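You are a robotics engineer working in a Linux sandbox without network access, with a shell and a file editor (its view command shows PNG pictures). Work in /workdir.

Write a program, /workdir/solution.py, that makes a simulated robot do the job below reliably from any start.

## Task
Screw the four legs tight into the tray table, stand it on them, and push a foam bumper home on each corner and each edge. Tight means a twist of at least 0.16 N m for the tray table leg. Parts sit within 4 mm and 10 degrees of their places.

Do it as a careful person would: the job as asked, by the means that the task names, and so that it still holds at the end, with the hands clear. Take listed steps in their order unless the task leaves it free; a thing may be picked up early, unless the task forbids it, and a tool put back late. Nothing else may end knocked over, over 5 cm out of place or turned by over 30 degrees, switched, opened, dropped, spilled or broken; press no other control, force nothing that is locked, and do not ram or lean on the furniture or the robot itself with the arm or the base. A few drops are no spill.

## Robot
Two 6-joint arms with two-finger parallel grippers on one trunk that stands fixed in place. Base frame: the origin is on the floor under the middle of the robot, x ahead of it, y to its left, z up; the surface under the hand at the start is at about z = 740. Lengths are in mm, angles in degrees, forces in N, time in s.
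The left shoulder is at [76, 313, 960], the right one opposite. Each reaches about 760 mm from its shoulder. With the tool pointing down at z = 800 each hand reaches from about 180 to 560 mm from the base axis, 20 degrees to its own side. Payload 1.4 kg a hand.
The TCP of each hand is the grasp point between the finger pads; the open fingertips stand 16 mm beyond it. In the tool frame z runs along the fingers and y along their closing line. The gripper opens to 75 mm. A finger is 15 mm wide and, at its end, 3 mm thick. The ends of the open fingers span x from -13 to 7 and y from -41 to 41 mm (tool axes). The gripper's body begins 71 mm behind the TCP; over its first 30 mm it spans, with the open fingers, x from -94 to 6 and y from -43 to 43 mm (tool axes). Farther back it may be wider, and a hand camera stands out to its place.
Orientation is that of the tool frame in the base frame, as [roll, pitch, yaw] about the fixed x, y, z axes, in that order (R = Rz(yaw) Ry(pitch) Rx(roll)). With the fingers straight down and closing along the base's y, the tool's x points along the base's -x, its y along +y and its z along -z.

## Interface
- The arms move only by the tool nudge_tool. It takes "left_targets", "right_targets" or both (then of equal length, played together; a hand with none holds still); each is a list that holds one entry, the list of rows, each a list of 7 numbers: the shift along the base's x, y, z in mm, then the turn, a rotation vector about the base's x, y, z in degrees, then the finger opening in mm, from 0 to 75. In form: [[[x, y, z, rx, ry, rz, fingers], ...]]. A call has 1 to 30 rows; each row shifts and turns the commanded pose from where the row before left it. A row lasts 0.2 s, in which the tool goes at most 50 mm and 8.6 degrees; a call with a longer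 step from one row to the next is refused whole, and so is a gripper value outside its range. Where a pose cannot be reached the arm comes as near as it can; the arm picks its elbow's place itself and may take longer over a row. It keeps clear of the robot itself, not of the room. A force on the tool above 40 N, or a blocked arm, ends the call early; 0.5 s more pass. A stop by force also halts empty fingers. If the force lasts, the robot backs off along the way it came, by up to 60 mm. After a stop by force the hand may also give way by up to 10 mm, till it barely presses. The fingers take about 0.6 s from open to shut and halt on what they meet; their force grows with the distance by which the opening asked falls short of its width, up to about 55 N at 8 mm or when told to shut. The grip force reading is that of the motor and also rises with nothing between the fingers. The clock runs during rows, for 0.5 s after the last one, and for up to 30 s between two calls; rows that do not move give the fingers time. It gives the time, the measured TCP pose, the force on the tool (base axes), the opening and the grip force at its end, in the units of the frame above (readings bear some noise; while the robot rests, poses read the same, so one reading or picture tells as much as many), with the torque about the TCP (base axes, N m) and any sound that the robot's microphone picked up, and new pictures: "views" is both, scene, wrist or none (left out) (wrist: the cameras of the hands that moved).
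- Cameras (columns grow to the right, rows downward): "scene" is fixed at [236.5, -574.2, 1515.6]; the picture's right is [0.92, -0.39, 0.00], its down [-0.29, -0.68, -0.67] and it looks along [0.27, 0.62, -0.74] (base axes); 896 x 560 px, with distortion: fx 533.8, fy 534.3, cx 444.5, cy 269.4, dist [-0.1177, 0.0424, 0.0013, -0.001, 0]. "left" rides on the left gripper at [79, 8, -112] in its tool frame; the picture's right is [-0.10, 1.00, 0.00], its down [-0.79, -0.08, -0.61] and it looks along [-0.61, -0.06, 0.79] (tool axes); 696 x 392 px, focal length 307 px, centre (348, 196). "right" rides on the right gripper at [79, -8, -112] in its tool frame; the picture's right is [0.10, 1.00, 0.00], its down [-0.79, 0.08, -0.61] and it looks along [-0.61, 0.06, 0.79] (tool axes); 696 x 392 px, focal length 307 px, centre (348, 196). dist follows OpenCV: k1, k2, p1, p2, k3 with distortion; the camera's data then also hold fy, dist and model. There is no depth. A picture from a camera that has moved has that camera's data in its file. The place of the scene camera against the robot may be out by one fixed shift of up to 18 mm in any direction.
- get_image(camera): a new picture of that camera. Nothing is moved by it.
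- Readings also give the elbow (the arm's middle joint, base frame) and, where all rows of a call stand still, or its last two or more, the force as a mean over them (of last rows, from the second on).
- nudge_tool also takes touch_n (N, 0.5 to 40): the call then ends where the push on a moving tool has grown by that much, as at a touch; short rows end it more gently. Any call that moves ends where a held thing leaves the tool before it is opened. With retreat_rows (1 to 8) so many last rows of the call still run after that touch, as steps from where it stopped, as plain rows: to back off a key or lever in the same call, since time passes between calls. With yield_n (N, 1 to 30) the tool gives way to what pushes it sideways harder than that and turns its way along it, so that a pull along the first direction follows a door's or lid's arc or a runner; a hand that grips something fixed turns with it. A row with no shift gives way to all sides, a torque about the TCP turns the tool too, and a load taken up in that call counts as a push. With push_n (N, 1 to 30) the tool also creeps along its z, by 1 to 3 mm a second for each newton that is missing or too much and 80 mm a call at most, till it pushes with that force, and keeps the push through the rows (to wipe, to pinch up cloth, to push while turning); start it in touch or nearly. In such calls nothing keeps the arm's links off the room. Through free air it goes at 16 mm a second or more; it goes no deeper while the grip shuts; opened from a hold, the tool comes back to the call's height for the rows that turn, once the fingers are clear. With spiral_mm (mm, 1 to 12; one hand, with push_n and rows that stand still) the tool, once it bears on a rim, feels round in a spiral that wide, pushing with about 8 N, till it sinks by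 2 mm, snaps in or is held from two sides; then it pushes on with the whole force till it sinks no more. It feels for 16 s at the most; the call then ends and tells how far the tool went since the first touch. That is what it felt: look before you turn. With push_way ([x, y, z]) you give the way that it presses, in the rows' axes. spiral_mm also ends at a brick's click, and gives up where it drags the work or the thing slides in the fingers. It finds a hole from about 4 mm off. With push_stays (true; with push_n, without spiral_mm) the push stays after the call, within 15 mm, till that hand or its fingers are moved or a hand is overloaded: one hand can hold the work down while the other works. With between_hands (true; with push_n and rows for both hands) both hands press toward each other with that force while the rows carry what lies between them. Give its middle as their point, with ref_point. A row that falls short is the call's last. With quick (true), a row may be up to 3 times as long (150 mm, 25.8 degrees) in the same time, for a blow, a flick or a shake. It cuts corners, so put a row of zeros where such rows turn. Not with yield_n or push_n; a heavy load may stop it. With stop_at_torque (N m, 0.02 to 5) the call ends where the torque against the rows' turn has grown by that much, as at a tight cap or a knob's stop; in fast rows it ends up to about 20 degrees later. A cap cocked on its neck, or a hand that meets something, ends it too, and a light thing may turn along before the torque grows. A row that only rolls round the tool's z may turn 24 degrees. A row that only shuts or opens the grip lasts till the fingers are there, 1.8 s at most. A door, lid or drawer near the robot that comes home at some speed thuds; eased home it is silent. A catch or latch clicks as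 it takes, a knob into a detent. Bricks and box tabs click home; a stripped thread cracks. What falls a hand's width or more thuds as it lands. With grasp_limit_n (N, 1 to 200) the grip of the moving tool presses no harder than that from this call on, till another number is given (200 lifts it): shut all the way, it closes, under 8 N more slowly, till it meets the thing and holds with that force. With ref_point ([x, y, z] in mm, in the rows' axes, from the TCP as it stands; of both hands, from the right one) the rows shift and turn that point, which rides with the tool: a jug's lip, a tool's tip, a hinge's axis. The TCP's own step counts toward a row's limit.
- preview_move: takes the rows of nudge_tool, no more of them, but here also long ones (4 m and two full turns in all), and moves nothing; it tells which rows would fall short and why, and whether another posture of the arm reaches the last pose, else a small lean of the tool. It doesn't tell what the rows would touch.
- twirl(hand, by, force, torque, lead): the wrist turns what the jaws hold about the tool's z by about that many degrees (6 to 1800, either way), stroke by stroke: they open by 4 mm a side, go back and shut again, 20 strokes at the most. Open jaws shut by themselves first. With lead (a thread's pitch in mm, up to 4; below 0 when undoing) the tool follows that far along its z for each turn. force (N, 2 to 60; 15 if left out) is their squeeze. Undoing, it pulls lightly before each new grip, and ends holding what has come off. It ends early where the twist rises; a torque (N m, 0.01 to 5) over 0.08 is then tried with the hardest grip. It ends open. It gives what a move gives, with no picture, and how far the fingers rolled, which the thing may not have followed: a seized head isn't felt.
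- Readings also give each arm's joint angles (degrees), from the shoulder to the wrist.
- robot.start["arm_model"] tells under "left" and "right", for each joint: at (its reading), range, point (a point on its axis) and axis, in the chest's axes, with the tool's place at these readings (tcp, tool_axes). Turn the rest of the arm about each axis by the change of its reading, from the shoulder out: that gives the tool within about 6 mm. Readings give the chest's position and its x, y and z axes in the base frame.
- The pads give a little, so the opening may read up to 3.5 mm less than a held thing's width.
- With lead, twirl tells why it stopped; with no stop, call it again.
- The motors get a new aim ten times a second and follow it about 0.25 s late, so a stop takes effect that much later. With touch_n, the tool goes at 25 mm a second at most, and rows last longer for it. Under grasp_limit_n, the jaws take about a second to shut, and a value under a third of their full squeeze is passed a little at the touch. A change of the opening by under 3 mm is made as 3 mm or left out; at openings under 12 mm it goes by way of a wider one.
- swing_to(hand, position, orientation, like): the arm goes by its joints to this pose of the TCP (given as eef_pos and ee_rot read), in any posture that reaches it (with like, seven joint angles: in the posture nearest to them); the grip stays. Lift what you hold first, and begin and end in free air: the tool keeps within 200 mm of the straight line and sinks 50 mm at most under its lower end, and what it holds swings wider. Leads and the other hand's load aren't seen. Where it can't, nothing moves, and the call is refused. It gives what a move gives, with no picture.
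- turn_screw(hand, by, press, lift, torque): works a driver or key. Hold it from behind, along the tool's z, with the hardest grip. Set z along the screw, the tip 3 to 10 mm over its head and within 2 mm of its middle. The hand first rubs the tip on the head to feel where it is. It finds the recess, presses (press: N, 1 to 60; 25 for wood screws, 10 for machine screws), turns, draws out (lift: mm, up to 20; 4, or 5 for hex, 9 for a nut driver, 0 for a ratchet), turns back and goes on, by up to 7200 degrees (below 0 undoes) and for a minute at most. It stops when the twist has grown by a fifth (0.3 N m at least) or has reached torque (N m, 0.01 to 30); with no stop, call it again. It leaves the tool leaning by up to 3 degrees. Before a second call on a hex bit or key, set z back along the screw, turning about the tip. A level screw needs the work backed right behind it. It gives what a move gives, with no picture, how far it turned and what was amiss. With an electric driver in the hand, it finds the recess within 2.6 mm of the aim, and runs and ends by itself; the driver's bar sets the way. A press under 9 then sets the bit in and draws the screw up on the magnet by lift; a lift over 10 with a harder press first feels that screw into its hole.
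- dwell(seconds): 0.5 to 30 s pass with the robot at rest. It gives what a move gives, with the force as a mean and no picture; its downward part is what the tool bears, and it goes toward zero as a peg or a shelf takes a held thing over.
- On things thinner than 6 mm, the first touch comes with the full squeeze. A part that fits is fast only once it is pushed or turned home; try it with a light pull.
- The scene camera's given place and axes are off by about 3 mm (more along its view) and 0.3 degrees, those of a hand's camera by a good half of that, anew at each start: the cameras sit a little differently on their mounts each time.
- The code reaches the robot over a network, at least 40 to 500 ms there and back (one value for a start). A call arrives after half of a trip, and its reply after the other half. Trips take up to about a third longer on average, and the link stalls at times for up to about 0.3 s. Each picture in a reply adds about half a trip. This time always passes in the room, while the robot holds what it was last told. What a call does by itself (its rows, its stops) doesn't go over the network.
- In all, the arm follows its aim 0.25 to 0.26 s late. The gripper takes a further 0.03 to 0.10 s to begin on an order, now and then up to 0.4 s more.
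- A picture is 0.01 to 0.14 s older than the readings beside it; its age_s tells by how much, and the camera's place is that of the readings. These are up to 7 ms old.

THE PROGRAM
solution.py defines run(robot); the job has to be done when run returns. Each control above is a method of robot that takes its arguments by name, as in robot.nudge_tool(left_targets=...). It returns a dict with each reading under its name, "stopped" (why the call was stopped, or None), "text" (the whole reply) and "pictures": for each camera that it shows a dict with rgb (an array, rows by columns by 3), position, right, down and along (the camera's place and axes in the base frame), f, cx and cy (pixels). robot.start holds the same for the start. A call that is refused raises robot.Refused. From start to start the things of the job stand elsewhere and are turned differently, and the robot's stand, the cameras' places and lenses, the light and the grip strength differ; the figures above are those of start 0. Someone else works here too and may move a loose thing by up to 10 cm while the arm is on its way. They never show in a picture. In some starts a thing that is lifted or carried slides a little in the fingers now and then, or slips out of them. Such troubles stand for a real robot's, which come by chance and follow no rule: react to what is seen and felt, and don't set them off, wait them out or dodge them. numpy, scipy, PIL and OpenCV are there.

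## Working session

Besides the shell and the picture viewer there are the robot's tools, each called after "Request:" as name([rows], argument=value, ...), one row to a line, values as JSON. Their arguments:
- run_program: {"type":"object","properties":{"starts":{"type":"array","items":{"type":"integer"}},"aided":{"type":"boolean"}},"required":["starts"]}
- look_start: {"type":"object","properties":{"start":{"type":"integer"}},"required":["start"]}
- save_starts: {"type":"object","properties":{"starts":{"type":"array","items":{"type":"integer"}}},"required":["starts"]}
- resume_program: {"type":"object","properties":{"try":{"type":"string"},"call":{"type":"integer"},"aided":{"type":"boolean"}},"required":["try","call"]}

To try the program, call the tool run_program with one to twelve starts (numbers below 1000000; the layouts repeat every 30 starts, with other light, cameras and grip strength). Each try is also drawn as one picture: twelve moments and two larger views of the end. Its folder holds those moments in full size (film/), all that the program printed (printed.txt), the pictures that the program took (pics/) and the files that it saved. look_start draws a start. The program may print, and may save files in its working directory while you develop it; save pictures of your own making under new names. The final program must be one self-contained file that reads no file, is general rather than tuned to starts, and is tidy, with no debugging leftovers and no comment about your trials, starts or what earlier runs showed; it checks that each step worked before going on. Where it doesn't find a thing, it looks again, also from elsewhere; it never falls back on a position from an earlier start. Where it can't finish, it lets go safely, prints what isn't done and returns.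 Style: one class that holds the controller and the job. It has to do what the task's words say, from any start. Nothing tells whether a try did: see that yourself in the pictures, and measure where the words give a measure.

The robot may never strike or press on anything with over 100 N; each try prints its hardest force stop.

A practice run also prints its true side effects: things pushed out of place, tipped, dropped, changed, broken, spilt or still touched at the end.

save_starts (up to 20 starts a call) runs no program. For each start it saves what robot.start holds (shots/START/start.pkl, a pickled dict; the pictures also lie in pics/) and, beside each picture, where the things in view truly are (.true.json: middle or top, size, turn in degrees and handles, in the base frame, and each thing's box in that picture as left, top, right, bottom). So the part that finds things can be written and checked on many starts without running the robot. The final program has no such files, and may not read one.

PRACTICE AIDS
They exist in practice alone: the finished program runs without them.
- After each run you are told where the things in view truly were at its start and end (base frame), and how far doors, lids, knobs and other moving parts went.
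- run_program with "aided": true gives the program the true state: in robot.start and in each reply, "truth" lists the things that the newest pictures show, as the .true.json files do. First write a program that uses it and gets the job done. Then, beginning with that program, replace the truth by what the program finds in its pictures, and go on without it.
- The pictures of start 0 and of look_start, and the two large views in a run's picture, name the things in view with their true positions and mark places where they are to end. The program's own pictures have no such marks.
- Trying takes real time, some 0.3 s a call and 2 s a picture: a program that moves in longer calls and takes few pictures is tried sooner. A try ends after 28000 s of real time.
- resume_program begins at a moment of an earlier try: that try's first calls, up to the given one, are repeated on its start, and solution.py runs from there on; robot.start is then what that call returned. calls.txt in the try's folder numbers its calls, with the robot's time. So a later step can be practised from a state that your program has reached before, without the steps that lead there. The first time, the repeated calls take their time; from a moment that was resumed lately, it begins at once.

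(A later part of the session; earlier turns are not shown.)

View /workdir/pics/o.png

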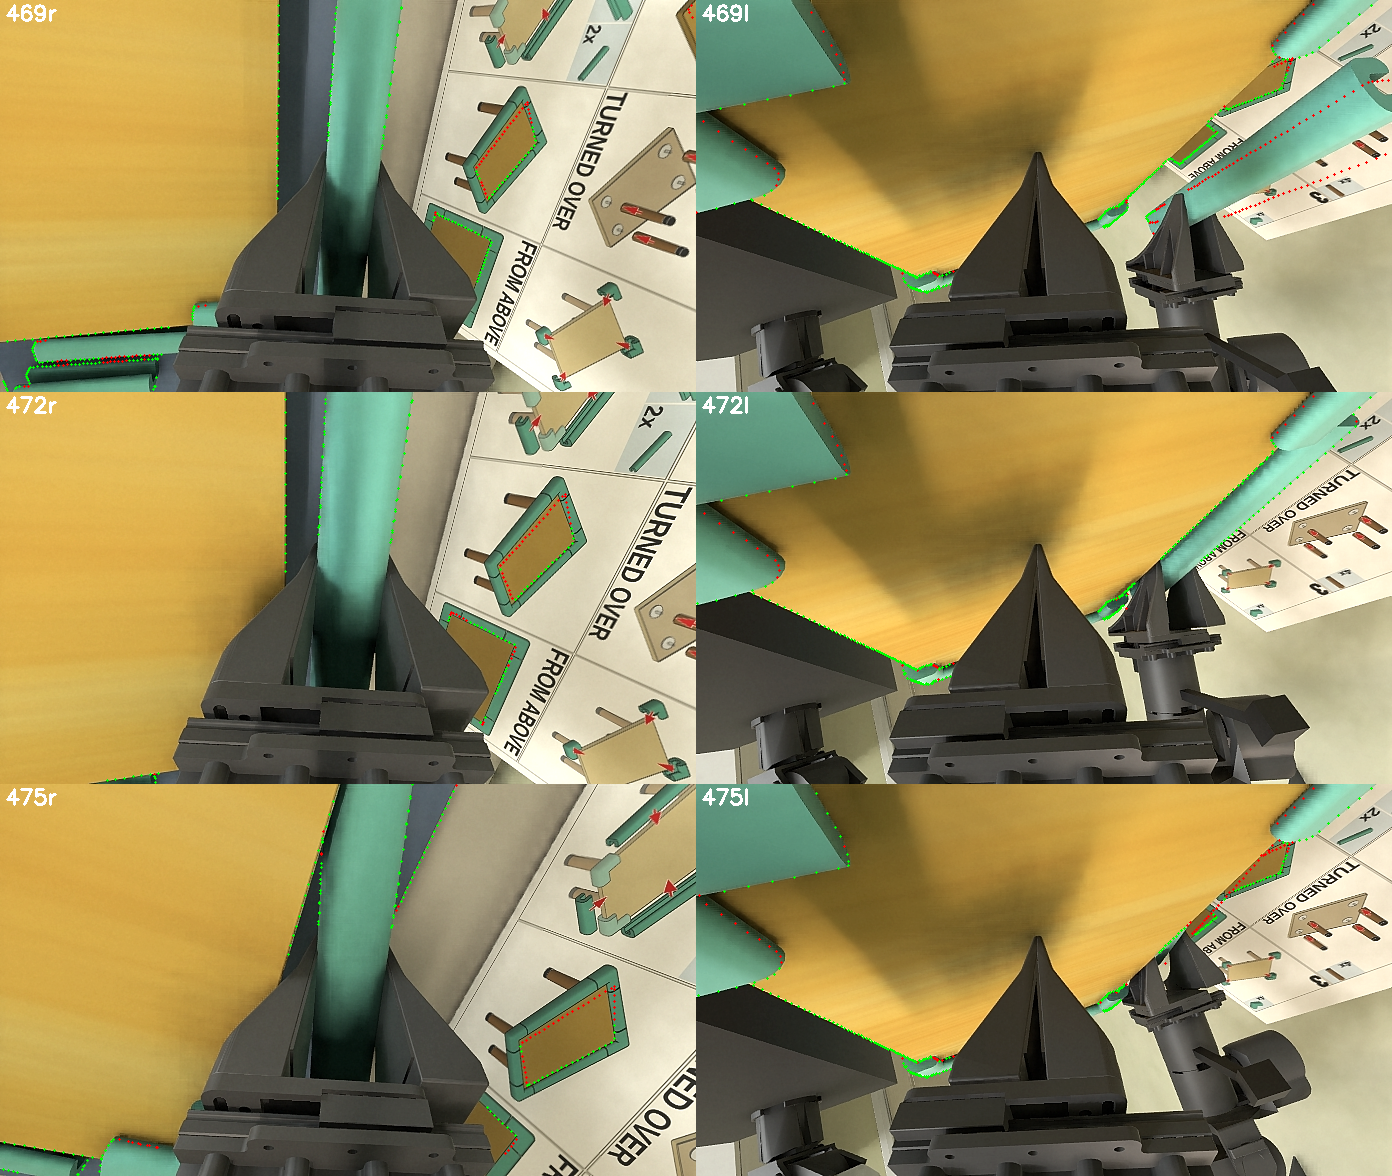

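```bash
cd /workdir; wc -l src/*.py; cat src/i_bumpers.py
```

```text
   369 src/a_geometry.py
   258 src/b_pictures.py
   187 src/c_clearance.py
   460 src/d_estimate.py
   397 src/e_motion.py
   223 src/f_handling.py
   302 src/g_legs.py
   173 src/h_turn.py
   383 src/i_bumpers.py
    93 src/j_job.py
     4 src/z_run.py
  2849 total

    # ----------------------------------------------------------------------------------- bumpers

    def upright(self, name):
        """The half turn, if one is needed, that gives a bumper's frame an upward z axis."""
        return np.eye(4) if self.place(name)[2, 2] > 0 else FLIPPED[self.things[name].kind]

    def seat_frame(self, kind, index):
        return self.place("tray") @ SEATS[kind][index]

    def free_seats(self, kind):
        taken = [thing.seat for thing in self.things.values() if thing.kind == kind]
        return [index for index in range(len(SEATS[kind])) if index not in taken]

    def wrist_load(self, hand, poses, forces):
        """The readings at these poses, and the commands that exert these forces there."""
        joints = self.joints_for(hand, poses)
        frames = chain(hand, joints)
        return joints, joints + torques(frames, frames[..., 6, :3, 3], forces) / STIFFNESS

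    def seat_costs(self, hand, kind, index, ignore):
        """For each grasp on a bumper, how awkward it is to bring it onto the rim at this place."""
        entries = ENTRIES[kind]
        ways = self.seat_frame(kind, index) @ entries.poses[:, [0, 1, -2, -1]] @ entries.grasp[:, None]
        ways = np.concatenate([ways, ways[:, -1:] @ WITHDRAWING[1]], 1)
        return self.feasible(hand, ways, entries.cost, 34, ignore, 0.3, 200)

    def pick_costs(self, hand, name, costs=0):
        """Adds to the cost of each grasp that of picking the bumper up with it."""
        grasps = self.place(name) @ self.upright(name) @ ENTRIES[self.things[name].kind].grasp
        return self.feasible(hand, grasps[:, None] @ WITHDRAWING, costs, FOAM_OPENING, [name], 1.5, 200)

    def plan_hold(self, hand, name, way, push, watched):
        """Where the other hand best presses on the table against a push at the end of a way, or None."""
        other, table, count = OTHER[hand], self.place("tray"), 4000
        spots = carry(table, self.random.uniform((-120, -75, -6), (120, 75, -6), (count, 3)))
        yaw, lean, side, roll = self.random.uniform((-10, -25, -35, -110), (10, 50, 35, 110), (count, 4)).T
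        poses = (shift(*spots.T) @ pointing_down(heading(spots - BASE[other]) + yaw, lean, side)
                 @ spin(2, roll) @ shift(-2, 0, -16))
        if self.arms[other].held:
            poses[0], spots[0] = self.place(other), carry(self.place(other), np.array([[2, 0, 16]]))[0]
        force, borne = -HOLD_DOWN * Z - COUNTER * push * [1, 1, 0], TABLE_WEIGHT + HOLD_DOWN - push[2]
        spots, pushed = spots - table[:3, 3], way[-1, :3, 3] - table[:3, 3]
        centre = (HOLD_DOWN * spots - push[2] * pushed + (1 - COUNTER) * push * (TABLE_HEIGHT - BOARD_TOP)) / borne
        room = (STUDS[0, :2] - np.abs(centre @ table[:3, :2])).min(1)
        turning = (np.cross(pushed - centre, push) + np.cross(spots - centre, force))[:, 2]
        joints, commands = self.wrist_load(other, poses, force)
        costs = ((turning / borne / 25) ** 2 + 20 / np.maximum(room, 1)
                 + (length((commands - joints)[:, 3:]) / 14) ** 2)
        costs -= 3 * self.in_sight(other, poses @ self.arms[other].lens, watched, 0).mean(1)
        costs[(room < 5) | (slack(commands) < 0) | (poses[:, 2, 2] > -0.7) | (gap_to_self(other, commands) < 0)] = np.inf
        costs[0] -= 2.5 * bool(self.arms[other].held)
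        costs = self.feasible(other, poses[:, None] @ WITHDRAWING, costs, 0, ["tray", name], enough=300)
        best = np.argsort(costs)[:min(300, np.isfinite(costs).sum())]
        if not len(best):
            return None
        own, pushing = self.wrist_load(hand, way, push)
        gaps = between(self.spheres_at(other, joints[best], 0)[:, SPARSE],
                       self.spheres_at(hand, own, 34)[:, SPARSE].reshape(-1, 4))
        for bearing, share, first in ((0.4, 0, 0), (0.4, 0.35, 0), (0.8, 0.7, -1), (1.1, 1.2, -1)):
            gaps = np.minimum(gaps, between(
                arm_spheres(chain(other, (joints + bearing * (commands - joints))[best]), 0)[:, SPARSE],
                arm_spheres(chain(hand, (own + share * (pushing - own))[first:]), 34)[:, SPARSE].reshape(-1, 4)))
        costs = np.where(gaps > ARM_GAP, costs[best] + 100 / np.maximum(gaps, 1), np.inf)
        return inverse(table) @ poses[best[np.argmin(costs)]] if np.isfinite(costs.min()) else None

    def plan_fitting(self, names, index):
        """The bumper, hand, entry and hold on the table with which this place is best filled, or None.

        An entry that leaves no room for the push or the hold makes those that are like it less attractive.
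        """
        kind, options = self.things[names[0]].kind, []
        entries = ENTRIES[kind]
        for hand in HANDS:
            at_seat = self.seat_costs(hand, kind, index, names)
            options += [(name, hand, self.pick_costs(hand, name, at_seat)) for name in names if at_seat.min() < np.inf]
        for _ in range(14 * bool(options)):
            name, hand, costs = min(options, key=lambda option: option[2].min())
            i = np.argmin(costs)
            if not np.isfinite(costs[i]):
                break
            entry = SimpleNamespace(**{key: values[i] for key, values in vars(entries).items()})
            way = self.seat_frame(kind, index) @ entry.poses[[0, 1, -1]] @ entry.grasp
            push = self.plan_push(name, index, entry.poses[-1], push_lines(kind, entry.poses[-1])[-1], [hand], way)
            if push:
                return SimpleNamespace(name=name, index=index, hand=hand, entry=entry, hold=push.hold, cost=costs[i])
            unlikeness = length(difference(entries.poses[:, -1] @ entries.grasp, entry.poses[-1] @ entry.grasp))
            for costs in (option[2] for option in options if option[1] == hand):
                costs += np.where(unlikeness < 1, np.inf, 2 * np.exp(-(unlikeness / 30) ** 2))
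        return None

    def plan_push(self, name, index, lying, line, hands=HANDS, earlier=np.zeros((0, 4, 4))):
        """The hand, its pose on a bumper that lies like this from its place, and the hold; or None."""
        kind, options = self.things[name].kind, []
        seat, (touches, overhangs, costs) = self.seat_frame(kind, index), TOUCHES[kind]
        touches, slants = line.face @ touches, np.tan(np.maximum(overhangs - 12, 0) * RAD)
        pushes = min(line.most, PUSHES[1]) * ((seat @ line.goal)[:3, :3] @ line.inward - np.outer(slants, Z))
        ways = seat @ np.array([lying @ shift(*up * Z - 8 * line.inward) for up in (35, 0)] + [line.goal]) @ touches[:, None]
        for hand in hands:
            joints, commands = self.wrist_load(hand, ways[:, -1], pushes)
            totals = costs + (length(commands - joints) / 25) ** 2 + np.maximum(-slack(commands), 0) / 2
            totals[(slack(commands) < -8) | (gap_to_self(hand, commands) < 0)] = np.inf
            totals = self.feasible(hand, ways, totals, PUSH_OPENING[kind], [name]) + 2 * bool(self.arms[hand].held)
            options += [(totals[i], hand, i) for i in np.argsort(totals)[:4] if np.isfinite(totals[i])]
        samples = SHAPES[kind].samples[::20, 0]
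        on_rim = samples[np.argsort(-carry(lying, samples) @ INWARD[kind] - 0.3 * length(samples))[:12]]
        for cost, hand, i in sorted(options):
            hold = self.plan_hold(hand, name, np.concatenate([earlier, ways[i]]), pushes[i], carry(seat @ lying, on_rim))
            if hold is not None:
                return SimpleNamespace(hand=hand, touch=touches[i], slant=slants[i], hold=hold, cost=cost, line=line)
        return None

    def places_on_top(self, name):
        """Poses in which a bumper could lie upright on the standing table."""
        table, kind = self.place("tray") @ spin(0, 180), SHAPES[self.things[name].kind]
        x, y, yaw = self.random.uniform((-130, -80, 0), (130, 80, 360), (3000, 3)).T
        poses = shift(x, y, TRAY_HALF[2] + FOAM_HALF) @ spin(2, yaw)
        spheres = placed_spheres(poses, kind.spheres)
        poses = table @ poses[(np.abs(spheres[..., :2]) < TRAY_HALF[:2] - FOAM_LIP - 22).all((1, 2))][:300]
        others = [other for other in BUMPERS if other != name and self.things[other].seat is None]
        return poses if not len(poses) else poses[self.gap_from(others, placed_spheres(poses, kind.spheres)) > 25]

    def plan_passing(self, name, index):
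        """How to lay a bumper on the table top so that it can be taken to this place from there, or None."""
        kind, poses, upright = self.things[name].kind, self.places_on_top(name), self.upright(name)
        grasps, wishes = ENTRIES[kind].grasp, np.full(len(poses), np.inf)
        for hand in HANDS if len(poses) else ():
            at_seat = self.seat_costs(hand, kind, index, [name])
            best = np.argsort(at_seat)[:min(12, np.isfinite(at_seat).sum())]
            if len(best):
                picks = (poses[:, None] @ grasps[best]).reshape(-1, 1, 4, 4) @ WITHDRAWING
                totals = self.rate(hand, picks)[1].reshape(len(poses), -1) + at_seat[best]
                wishes = np.minimum(wishes, np.sort(totals)[:, :3].mean(1))
        fine = np.isfinite(wishes)
        return self.plan_move(name, HANDS, upright @ grasps, ENTRIES[kind].cost, FOAM_OPENING,
                              poses[fine] @ upright, 2 * wishes[fine])

    def hold_table(self, hand, pose):
        """Presses the shut fingers on the table top."""
        arm = self.arms[hand]
        if arm.held and length(difference(self.place("tray") @ pose, self.place(hand))) > 4:
            self.release(hand, 0)
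        poses = self.place("tray") @ pose @ shift(0, 0, np.array([-40, -25, -12, -4, 0, 0]))
        if not arm.held:
            arm.opening = 0.0
            self.travel(hand, self.joints_for(hand, poses[0]), 0, ARM_GAP + 10)
            self.exert({hand: (poses[1:], np.outer([0, 0, 0, 0, -STEADYING], Z))}, 0.5, may_stop=True,
                       least=np.array([1, 1, 1, 1, 2]))
            arm.held = "tray"
            self.loosen("tray", (1, 1, 0, 0, 0, 0.4))
        elif not arm.load.any():
            self.exert({hand: (self.place(hand)[None], -STEADYING * Z)}, 0.5, may_stop=True)
        if abs(tip_height(self.place(hand), 0) - self.place("tray")[2, 3] - TRAY_HALF[2]) > 9:
            raise RuntimeError(f"the {hand} hand didn't come down on the table")

    def lying(self, name, index):
        """A bumper's upright pose in the frame of one of its places."""
        return inverse(self.seat_frame(self.things[name].kind, index)) @ self.place(name) @ self.upright(name)

    def watch_bumper(self, hand, index):
        """Looks at the bumper in the hand from both hands; tells how it lies from its place."""
        name = self.arms[hand].held
        self.loosen(name, (1, 0.5, 1, 1, 1.5, 1), self.place(hand))
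        self.loosen("tray", (1.5, 1.5, 0, 0, 0, 0.6))
        for view in self.pictures(hand, OTHER[hand]):
            self.absorb(view)
        if self.arms[hand].width < 3:
            raise RuntimeError(f"the {name} slipped out of the fingers")
        L("   off", difference(self.lying(name, index), np.eye(4)), self.true_lying(name, index), self.arms[hand].width)
        return self.lying(name, index)

    def fit_bumper(self, plan):
        """Picks a bumper up and brings it to its place, while the other hand steadies the table."""
        hand, upright = plan.hand, self.upright(plan.name)
        self.pick_up(hand, plan.name, upright @ plan.entry.grasp, FOAM_OPENING, FOAM_WIDTH, 12)
        start = self.seat_frame(self.things[plan.name].kind, plan.index) @ plan.entry.poses[0] @ upright
        self.travel(hand, self.joints_for(hand, self.holding(hand, start)))
        self.hold_table(OTHER[hand], plan.hold)
        self.watch_bumper(hand, plan.index)
        self.work_onto_rim(plan)

    def work_onto_rim(self, plan):
        """Works the slot of the bumper in the hand onto the rim, far enough for it to stay there."""
        name, index, hand, entry = plan.name, plan.index, plan.hand, plan.entry
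        kind, upright, inward = self.things[name].kind, self.upright(name), unit(entry.forces[3] * [1, 1, 0])
        correction = np.zeros(3)

        def way():
            return self.holding(hand, self.seat_frame(kind, index) @ shift(*correction) @ entry.poses @ upright)

        def hover():
            """Close to the rim, foam that the fingers have squashed springs back and can be gripped hard."""
            toward = self.seat_frame(kind, index)[:3, :3] @ INWARD[kind] - 0.4 * Z
            for share in (1, 1.4, 1.8):
                dip = share * (self.arms[hand].width < 26) * (3 if name in CORNERS else 11)
                self.glide(hand, shift(*np.outer(toward, [0, dip, dip, 0])) @ way()[1], 0.35, least=2.5)
                if self.arms[hand].width > 26:
                    self.grip(hand, 0, grasp_limit_n=45)
                    return self.watch_bumper(hand, index)
                self.watch_bumper(hand, index)

        def enter(first, effort):
            """Goes through the entry from this step on; tells how far out and how high the lip then is."""
            seat, tools = self.seat_frame(kind, index), way()[first:]
            forces = effort * entry.forces[first:] @ seat[:3, :3].T
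            levers = carry(seat @ entry.poses[first:], entry.lip[None])[:, 0] - tools[:, :3, 3]
            self.exert({hand: (tools, forces, np.cross(levers, forces) / 1000)}, 0.25, 2, least=4)
            self.show("entered", hand)
            self.worked = name, self.spheres_of([name])
            wanted, found = carry(np.array([entry.poses[-1], self.watch_bumper(hand, index)]), entry.lip[None])[:, 0]
            L("   miss", found - wanted)
            return (wanted - found) @ inward, found[2] - wanted[2]

        for depth in (5, 7, 9, 9):
            hover()
            self.mark("entry")
            short, high = enter(1, 1)
            if 5 < short < 14 and abs(high) < 9:
                short, high = enter(5, 1.6)
            if short < (depth if name in EDGES else 10) and abs(high) < 9:
                self.lay_on_rim(name, index, self.lying(name, index))
                self.relax(hand)
                return self.release(hand, 36)
            correction += 3.5 * inward + 1.5 * Z if high < -1 else -2 * Z - inward * (high > 6)
            self.glide(hand, shift(*-22 * self.seat_frame(kind, index)[:3, :3] @ inward) @ self.place(hand))
        self.things[name].is_clear = name in CORNERS
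        raise RuntimeError(f"the {name} didn't go onto the rim")

    def lay_on_rim(self, name, index, lying):
        """Takes a bumper to lie level on the rim, shifted and turned like this from its place."""
        self.seat(name, index, SEATS[self.things[name].kind][index] @ shift(*lying[:2, 3], 0)
                  @ spin(2, heading(lying[:3, 0])) @ self.upright(name), (3, 3, 0.3, 0.7, 0.7, 3 if name in CORNERS else 1.5))

    def watch_rim(self, hand, name, guesses):
        """Looks at a bumper on the rim, trying several guesses of how it lies; tells whether one held."""
        index, view, before, results = self.things[name].seat, self.pictures(hand)[0], self.snapshot(), []

        def attempt(lying):
            self.restore(before)
            self.lay_on_rim(name, index, lying)
            support = self.absorb(view)
            merit = sum(found.pixels * (2 * found.share - 1) for part, found in support.items()
                        if part in self.table_parts())
            results.append((self.is_seen(name, support), merit, self.snapshot()))
            return name in support and support[name].share > 0.88 and support[name].worst > 0.7

        def best():
            is_seen, _, state = max(results, key=lambda result: result[:2])
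            self.restore(state)
            return is_seen

        any(attempt(lying) for lying in guesses)
        if best() and name in EDGES:
            for lying in shift(np.array([-8, 8]), 0, 0) @ self.lying(name, index):
                attempt(lying)
        best()
        L("   rim", [(int(r[0]), round(r[1])) for r in results], difference(self.lying(name, index), np.eye(4)), self.true_lying(name, index))
        return best()

    def push_home(self, name):
        """Brings one hand behind a bumper that is on the rim and the other onto the table, and pushes."""
        kind, index, upright = self.things[name].kind, self.things[name].seat, self.upright(name)
        lying = self.lying(name, index)
        self.pushes[name] += 1
        plans = (self.plan_push(name, index, lying, line) for line in push_lines(kind, lying, self.pushes[name] % 2 == 0))
        plan = next(filter(None, plans), None)
        if plan is None:
            raise RuntimeError(f"the {name} can't be pushed from anywhere")
        hand, other = plan.hand, OTHER[plan.hand]

        def behind(back, up=0):
            return self.place(name) @ upright @ shift(*up * Z - back * plan.line.inward) @ plan.touch

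        if self.arms[hand].held:
            self.release(hand, 0)
        self.hold_table(other, plan.hold)
        self.arms[hand].opening = PUSH_OPENING[kind]
        self.travel(hand, self.joints_for(hand, behind(8, 35)), hold=2)
        if not self.watch_rim(hand, name, [self.lying(name, index) @ spin(2, turn) for turn in (0, -6, 6)]):
            self.find_on_rim(hand, name)
            self.travel(hand, self.joints_for(hand, behind(8, 35)))
        self.glide(hand, behind(8))
        self.settle(hand, behind(8), (4, 4, 2.5, 3, 3, 3), 1)
        lying, snaps = self.lying(name, index), self.heard["snap"]
        felt = self.push(name, plan, [behind(2), behind(0)])
        if self.heard["snap"] > snaps:
            self.seat(name, index, SEATS[kind][index] @ shift(*INWARD[kind]) @ upright, np.full(6, 0.25))
            self.done.add(name)
            if name in self.doubted:
                self.done.update(near for near in self.doubted if self.things[near].seat is not None)
                self.doubted = []
            self.look(hand)
            for like in BUMPERS:
                if self.things[like].kind == kind:
                    self.firmness[like] = min(self.firmness[name], 2)
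        else:
            guesses = sorted([*bumper_stops(kind), lying, plan.line.goal],
                             key=lambda stop: length((stop[:3, 3] - felt) * (INWARD[kind] > 0)))
            if not self.watch_rim(hand, name, guesses):
                self.find_on_rim(hand, name)
            self.firmness[name] += self.is_home(name)
            if self.firmness[name] > len(PUSHES):
                self.done.add(name)
        if name in self.done:
            self.release(other, 0)

    def push(self, name, plan, approach):
        """Pushes on a bumper while the other hand bears against it; tells where the fingers felt it to end up.

        The bumper is first slid along lightly, since a force that meets nothing swings the fingers up.
        The force then grows, at first with a lift that frees an edge bumper if it binds.
        """
        kind, index, hand, line = self.things[name].kind, self.things[name].seat, plan.hand, plan.line
        seat, other = self.seat_frame(kind, index), OTHER[hand]
        sliding = push_lines(kind, self.lying(name, index))[0].sliding if name in CORNERS else line.sliding
        shares, lifts, rows = np.transpose([(0, 0, 1), (0.05, 0, 1), (0.13, 0, 5), (0.18, 0, 1), (0.45, 0.2, 3),
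                                            (1, -0.1, 4), (1, -0.1, 2), (0, 0, 5), (0, 0, 1)])
        first = 4 if name in EDGES else 5
        ways = np.array([sliding] * first + [line.goal[:3, :3] @ line.inward] * (9 - first)) @ seat[:3, :3].T
        force = min(PUSHES[min(self.firmness[name], len(PUSHES) - 1)], line.most)
        pushes = force * shares[:, None] * (ways + np.outer(np.minimum(lifts, name in EDGES) - plan.slant, Z))
        bearing = -COUNTER * pushes * [1, 1, 0] - np.outer(STEADYING + shares * (HOLD_DOWN - STEADYING), Z)
        self.worked = name, self.spheres_of([name])
        self.exert({hand: (np.array(approach + [seat @ line.goal @ plan.touch] * 7), pushes),
                    other: (np.array([self.place(other)] * 9), bearing)}, 0.7, at_once=True, may_stop=True, least=rows)
        self.show(f"pushed {pushes[[2, 5]].ravel()}", hand)
        felt = (inverse(seat) @ self.place(hand) @ inverse(plan.touch))[:3, 3]
        self.loosen("tray", (3, 3, 0, 0, 0, 1.2))
        self.draw_back(hand, shift(*25 * Z - 10 * ways[-1]) @ self.place(hand), 2)
        return felt

    def heed_pops(self):
        """A pop means that a bumper beside the last one has come loose: they are pushed till one of them snaps."""
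        if self.heard.pop("pop", 0) and self.worked:
            last, spheres = self.worked
            gaps = {name: between(spheres, self.spheres_of([name])) for name in BUMPERS if name in self.done - {last}}
            self.doubted = [name for name in sorted(gaps, key=gaps.get) if gaps[name] < 40]
            self.done.difference_update(self.doubted)

    def find_on_rim(self, hand, name):
        """Takes a better look at a bumper that should be on the rim of a table that may have slid."""
        kind, index = self.things[name].kind, self.things[name].seat
        lying = self.lying(name, index)
        for away in (200, 280):
            self.loosen("tray", (5, 5, 0, 0, 0, 2))
            self.look_at(carry(self.place(name), SHAPES[kind].probes[:14]), [name, "tray"], [hand], away=away,
                         facing=Z, unlike=self.camera(hand)[:3, 3])
            if not self.is_known("tray"):
                raise RuntimeError("the table has slid away")
            if self.watch_rim(hand, name, [lying, *bumper_stops(kind)]):
                return
        self.put(name, self.place(name), np.ones(6))
        self.things[name].lost = True
        raise RuntimeError(f"the {name} has come off the rim")

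    def is_home(self, name):
        """Whether both ends of each of a bumper's slots lie down on the rim."""
        kind, lying = self.things[name].kind, self.lying(name, self.things[name].seat)
        ends = block((-1, 1), [0], [0]) * SHAPES[kind].solids[0].half[0]
        return ((carry(lying, ends) - ends)[:, INWARD[kind] > 0]).min() > -2.2

    def next_bumper_step(self):
        """Fits the next bumper, corners first and far places first, or lays it where it can be taken from."""
        for name in self.doubted + BUMPERS:
            if self.things[name].seat is not None and name not in self.done:
                return self.push_home(name)
        for kind in SEATS:
            names = [name for name in BUMPERS if self.things[name].kind == kind]
            loose = [name for name in names if self.things[name].seat is None and self.is_known(name)]
            places = sorted(self.free_seats(kind), key=lambda index: -self.seat_frame(kind, index)[0, 3]) if loose else []
            for index in places:
                plan = self.plan_fitting(loose, index)
                if plan:
                    return self.fit_bumper(plan)
            for index in places:
                for name in loose:
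                    plan = self.plan_passing(name, index)
                    if plan:
                        self.pick_up(plan.hand, name, plan.grasp, FOAM_OPENING, FOAM_WIDTH, 10)
                        return self.set_down(plan.hand, plan.target, FOAM_OPENING)
        for name in BUMPERS:
            self.things[name].lost |= self.things[name].seat is None
        raise RuntimeError("no bumper can be brought to its place")
```

```bash
cd /workdir; cat src/h_turn.py src/j_job.py
```

```text
    # ---------------------------------------------------------------------- turning the table over

    def across(self):
        """The tray's pose, turned by half a turn if need be so that its x axis points to the left."""
        return self.place("tray") @ spin(2, 0 if self.place("tray")[1, 0] > 0 else 180)

    def holders(self):
        return [hand for hand in HANDS if self.arms[hand].held]

    def carry_table(self, motions, shares):
        """The hands that hold the table take it through these motions, bearing these shares of its weight."""
        hands = self.holders()
        weights = np.multiply.outer(shares, Z) * TABLE_WEIGHT / len(hands)
        middle = np.mean([self.place(hand)[:3, 3] for hand in hands], 0)
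        levers = motions[:, :3, :3] @ (carry(self.place("tray"), TABLE_CENTRE)[0] - middle)
        self.exert({hand: (motions @ self.place(hand), weights, np.cross(levers, weights) / 1000)
                    for hand in hands}, 0.4, 2, at_once=True)
        for hand in hands:
            self.show("carry", hand)
            L("   miss", self.arms[hand].aim - self.arms[hand].joints, self.arms[hand].load, self.truth_near(middle, "top"))

    def watch_table(self, spread, frame=None):
        """Looks at the table, which is being held and may have moved by this much."""
        self.loosen("tray", spread, frame)
        if min(self.arms[hand].width for hand in self.holders()) < 4:
            raise RuntimeError("the table slipped out of the fingers")
        supports = [self.absorb(view) for view in self.pictures(*self.holders())]
        L("   table", self.place("tray")[:3, 3], np.arccos(self.place("tray")[2, 2]) / RAD, self.errs(["tray"]), self.lowest("tray"))
        return any(self.is_seen("tray", support) for support in supports)

    def plan_tipping(self):
        """The hands lift the table by its far legs and turn with it, then let the legs pivot in the pads."""
        table, board = self.across(), self.place("board")
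        outward, best = -table[:3, 1], None
        legs = [max(LEGS, key=lambda name: self.place(name)[:3, 3] @ (outward + SIDE[hand] * table[:3, 0]))
                for hand in HANDS]
        for rigid, spare in zip(*grid((65, 55), (10, 35, 60, 85, 110))):
            angles = np.r_[0, np.linspace(0, rigid, 6), np.linspace(rigid, ON_EDGE, 6), ON_EDGE]
            poses = rolling(table, -angles)
            feet = carry(inverse(board) @ poses[-1], block((-117, 117), [81], [137]))[:, 0].min()
            slide = (spare - BOARD_HALF[0] - feet) * np.minimum(angles / rigid, 1)
            lifts = np.r_[0, 0, 8, 16, 16, 16, 16, np.zeros(7)]
            motions = shift(*np.outer(outward, slide) + np.outer(Z, lifts)) @ poses @ inverse(table)
            first, last = grid(np.arange(-20, 41, 5), np.arange(0, 61, 5))
            leans = first[:, None] + np.minimum(angles, rigid)
            leans += (last - leans[:, -1])[:, None] * np.maximum(angles - rigid, 0) / (ON_EDGE - rigid)
            ways = {}
            for hand, name in zip(HANDS, legs):
                hinges = (motions @ self.place(name) @ shift(0, 0, LEG_HALF - 45))[:, :3, 3]
                ways[hand] = shift(*hinges.T) @ pointing_down(heading(outward), leans)
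                ways[hand][:, [0, -1]] = ways[hand][:, [0, -1]] @ WITHDRAWING[1]
            costs = (first - last + 60) / 60 + (65 - rigid) / 20 + 8 / spare + max(spare - 60, 0) / 50
            plan = self.plan_both_hands(legs, ways, dict.fromkeys(HANDS, costs), motions)
            if plan and (best is None or plan.cost < best.cost):
                best = plan
        return best

    def tilt(self):
        return np.arccos(np.clip(self.place("tray")[2, 2], -1, 1)) / RAD

    def tip_onto_edge(self, plan):
        """Tips the table toward the robot till it rests on a long edge and two feet."""
        self.take_table(plan, 200)
        self.attach("tray", "left")
        self.carry_table(plan.motions[1:7], [0.5, 1, 1, 1, 1, 1])
        self.watch_table((3, 1, 3, 1, 4, 1), self.place("left"))
        self.carry_table(shift(0, 0, [-3 - self.lowest("tray")[1]]), [0])
        self.attach("tray", None)
        self.send({hand: self.finger_row(hand, 0) for hand in HANDS}, grasp_limit_n=16)
        for share in (0.45, 0.65, 1, 1):
            self.touches_ground("tray")
            table, tilt = self.across(), self.tilt()
            shares = np.linspace(0, share, 5)[1:]
            poses = rolling(table, -shares * (ON_EDGE - tilt))
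            along, edge = table[:3, 0], carry(table, TABLE_SECTION)[3]
            weight = np.cross(carry(poses, TABLE_CENTRE)[:, 0] - edge, Z) @ along * TABLE_WEIGHT / 2
            moves = {}
            for hand in HANDS:
                now = self.place(hand)
                hinges = carry(poses @ inverse(table), now[None, :3, 3])[:, 0]
                turn = difference(plan.ways[hand][-2], now)[3:] @ along * np.r_[0, 0, 0, along]
                radial = np.cross(np.cross(along, hinges - edge), along)
                forces = (np.cross(along, radial) * ((weight - PIVOT_FRICTION) / length(radial) ** 2)[:, None]
                          - 2 * unit(radial))
                tools = np.array([moved(shift(*hinge - now[:3, 3]) @ now, turn * part)
                                  for hinge, part in zip(hinges, shares)])
                moves[hand] = tools, forces, along * PIVOT_FRICTION / 1000
            self.exert(moves, 0.3, 2)
            for hand in HANDS:
                self.show("tip", hand)
                L("   miss", difference(moves[hand][0][-1], self.place(hand)), self.truth_near(edge, "top"))
            self.things["tray"].pose = poses[-1] @ inverse(table) @ self.place("tray")
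            is_seen = self.watch_table((2, 4, 2, 4, 0.5, 1), poses[-1] @ shift(0, 115, 0))
            if is_seen and self.tilt() > ON_EDGE - 3:
                break
        self.relax(*HANDS)
        for hand in HANDS:
            self.release(hand, LEG_OPENING + 10)
        self.loosen("tray", (3, 3, 0, 0, 0, 1))
        self.confirm("tray")

    def standing_costs(self, tables):
        """The table should stand across and near, with room beside it to pick the bumpers up."""
        costs = (((tables[:, 0, 3] - 370) / 30) ** 2 + np.abs(tables[:, 1, 3]) / 400
                 + np.abs(wrapped(heading(tables[:, :3, 0]) - 90, 180)) / 8)
        for name in BUMPERS:
            middle = carry(inverse(tables) @ self.place(name), SHAPES[self.things[name].kind].probes).mean(1)
            room = length(np.maximum(np.abs(middle[:, :2]) - TRAY_HALF[:2], 0))
            costs += (np.maximum((54 if name in CORNERS else 76) - room, 0) / 10) ** 2
        return costs

    def plan_standing(self):
        """One hand pinches the slab's top edge, carries the table to its place and rolls it onto its feet."""
        table, board = self.across(), self.place("board")
        table = table @ spin(2, 0 if table[2, 1] < 0 else 180)
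        angles = np.r_[np.full(4, self.tilt()), 115, 125, 135, 145, 152, 160, 180, 180]
        shares, lifts = np.r_[0, 0, 0, 0.25, 0.5, 0.75, 0.95, np.ones(5)], np.r_[0, 0, 40, 45, 45, 35, 15, np.zeros(5)]
        poses = shift(0, 0, lifts) @ rolling(table, self.tilt() - angles)
        spot, angle, roll = grid((-25, 0, 25), np.arange(-50, 51, 10), (90, -90))
        pinches = shift(spot, 14 - TRAY_HALF[1], 0) @ spin(2, angle - 90) @ spin(1, -90) @ spin(2, roll)
        x, y, turn = grid(board[0, 3] + np.arange(-87, 60, 12), board[1, 3] + np.arange(-60, 81, 7),
                          wrapped(90 - heading(table[:3, 0]), 180) + np.arange(-20, 21, 10))
        wishes = self.standing_costs(shift(x, y, 0) @ spin(2, heading(table[:3, 0]) + turn))
        parts, best = self.table_parts(), None
        spheres = self.spheres_of(parts)[::2]
        for i in np.argsort(wishes)[:300]:
            if best and wishes[i] + 2 > best.cost:
                break
            turned = poses.copy()
            turned[:, :3, :3] = (spin(2, turn[i] * shares) @ poses)[:, :3, :3]
            path = carry(spin(2, turn[i]), poses[:, :3, 3] - poses[-1, :3, 3])[:, :2] + [x[i], y[i]]
            turned[:, :2, 3] = poses[0, :2, 3] + np.outer(shares, path[7] - poses[0, :2, 3])
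            turned[7:, :2, 3] = path[7:]
            motions = turned @ inverse(table)
            feet = carry(inverse(board) @ turned[-1], STUDS)[:, :2]
            if ((np.abs(feet) > BOARD_HALF - 19).any()
                    or self.clearance(placed_spheres(motions[2:], spheres), parts, floor=False).min() < 8):
                continue
            ways = motions @ (table @ pinches)[:, None]
            ways[:, -2:, :3, :3] = ways[:, -3:-2, :3, :3]
            ways[:, [0, -1]] = ways[:, [0, -1]] @ WITHDRAWING[1]
            for hand in HANDS:
                costs = self.feasible(hand, ways, wishes[i] + np.abs(spot) / 25 + (angle / 50) ** 2,
                                      GRASP_OPENING, parts, 3, 10, (parts, motions))
                if costs.min() < (best.cost if best else np.inf):
                    best = SimpleNamespace(hand=hand, way=ways[np.argmin(costs)], poses=motions @ self.place("tray"),
                                           cost=costs.min())
        return best

    def tip_onto_feet(self, plan):
        hand = plan.hand
        self.reach(hand, "tray", inverse(plan.poses[0]) @ plan.way[1], GRASP_OPENING)
        self.clasp(hand, "tray", 12)
        self.attach("tray", hand)
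        self.watch_table((2, 0.5, 2, 1, 2, 1), self.place(hand))
        self.carry_table(plan.poses[1:10] @ inverse(self.place("tray")), [0.5, 1, 1, 1, 1, 0.9, 0.4, 0.2, 0.25])
        self.watch_table((2, 0.5, 2, 1, 2, 1), self.place(hand))
        self.attach("tray", None)
        self.touches_ground("tray")
        table = self.place("tray")
        table = table @ spin(2, 0 if table[2, 1] < 0 else 180)
        motions = rolling(table, (self.tilt() - 180) * np.linspace(0.25, 1, 4)) @ inverse(table)
        tools = np.tile(self.place(hand), (4, 1, 1))
        tools[:, :3, 3] = (motions @ tools)[:, :3, 3] + np.outer([1, 0.6, 0.2, 0], 8 * Z)
        lowering = {hand: (tools, np.outer([1, 1, 1, 0], 3 * Z))}
        if self.exert(lowering, 0.3, 2, fingers=(38, None), may_stop=True):
            self.exert(lowering, 0.3, 2, may_stop=True)
        self.things["tray"].pose = motions[-1] @ self.place("tray")
        self.loosen("tray", (5, 5, 3, 2, 2, 3))
        self.stands_upright("tray")
        self.release(hand, GRASP_OPENING + 5)
        self.confirm("tray")

    # ------------------------------------------------------------------------------------ the job

    def next_step(self):
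        """Does the next thing that the state of the table calls for."""
        self.things["tray"].lost |= bool(np.abs(self.tilt() - [0, ON_EDGE, 180]).min() > 6)
        for name in PARTS:
            if self.things[name].lost and (name == "tray" or self.searches[name] < 3):
                self.searches[name] += 1
                self.find(name)
                self.searches[name] = 0
                return None
        for name in EDGES:
            if self.is_known(name) and not self.things[name].is_clear:
                return self.check_slot(name)
        if not self.done.issuperset(LEGS):
            return self.next_leg_step()
        if self.tilt() < 50:
            plan = self.plan_tipping()
            return self.tip_onto_edge(plan) if plan else self.shift_tray()
        if self.tilt() < 150:
            plan = self.plan_standing()
            if plan is None:
                raise RuntimeError("the table can't be taken onto its feet")
            return self.tip_onto_feet(plan)
        return self.next_bumper_step()

    def let_go(self):
        """After a mishap, puts back what the hands carry and draws them away."""
        if self.things["tray"].parent:
            try:
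                self.carry_table(shift(0, 0, [-self.lowest("tray")[1]]), [0])
            finally:
                self.attach("tray", None)
                self.loosen("tray", (10, 10, 5, 8, 8, 5))
        for hand in sorted(HANDS, key=lambda hand: bool(self.riders(hand))):
            arm, carried = self.arms[hand], self.riders(hand)
            self.take_over(hand)
            if carried and arm.width > 3:
                self.glide(hand, shift(0, 0, 15) @ self.place(hand), may_stop=True)
                self.put_back(hand)
            elif carried:
                self.lose(carried[0])
                arm.held = None
            elif arm.held or self.way_clearance(hand, arm.joints) < 15:
                if arm.held and arm.width > 3:
                    self.grip(hand, min(arm.width + 20, 75))
                arm.held = None
                self.back_off(hand)

    def put_back(self, hand):
        """Puts what the hand carries where it was taken from, or failing that lets it go."""
        name = self.arms[hand].held
        try:
            self.set_down(hand, self.things[name].origin, FOAM_OPENING)
        except RuntimeError:
            self.lose(name)
            self.release(hand, LEG_OPENING)

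    def left_to_do(self):
        missing = [f"the {name} isn't screwed tight" for name in LEGS if name not in self.done]
        missing += ["the table doesn't stand on its legs"] * int("tray" not in self.things or self.tilt() < 170)
        return missing + [f"the {name} isn't pushed home" for name in BUMPERS if name not in self.done]

    def attempt(self, action):
        """Runs an action and tells whether it went without a mishap."""
        try:
            action()
            return True
        except (RuntimeError, self.robot.Refused) as mishap:
            print(f"{action.__name__}: {mishap}")
            return False

    def run(self):
        """Works step by step till all is done, or till too many steps have brought nothing."""
        patience = PATIENCE if self.attempt(self.survey) else 0
        while patience > 0 and self.left_to_do():
            before = len(self.left_to_do())
            patience -= 1
            if not self.attempt(self.next_step):
                patience -= 2
                self.attempt(self.let_go) or self.attempt(self.let_go)
            self.heed_pops()
            if len(self.left_to_do()) < min(before, self.least_left):
                patience, self.least_left = PATIENCE, len(self.left_to_do())
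        if "tray" in self.things:
            self.attempt(self.let_go)
            self.attempt(self.withdraw)
        print("Not done: " + "; ".join(self.left_to_do()) if self.left_to_do() else "The table is assembled.")

    def withdraw(self):
        for hand in HANDS:
            self.park(hand)
```

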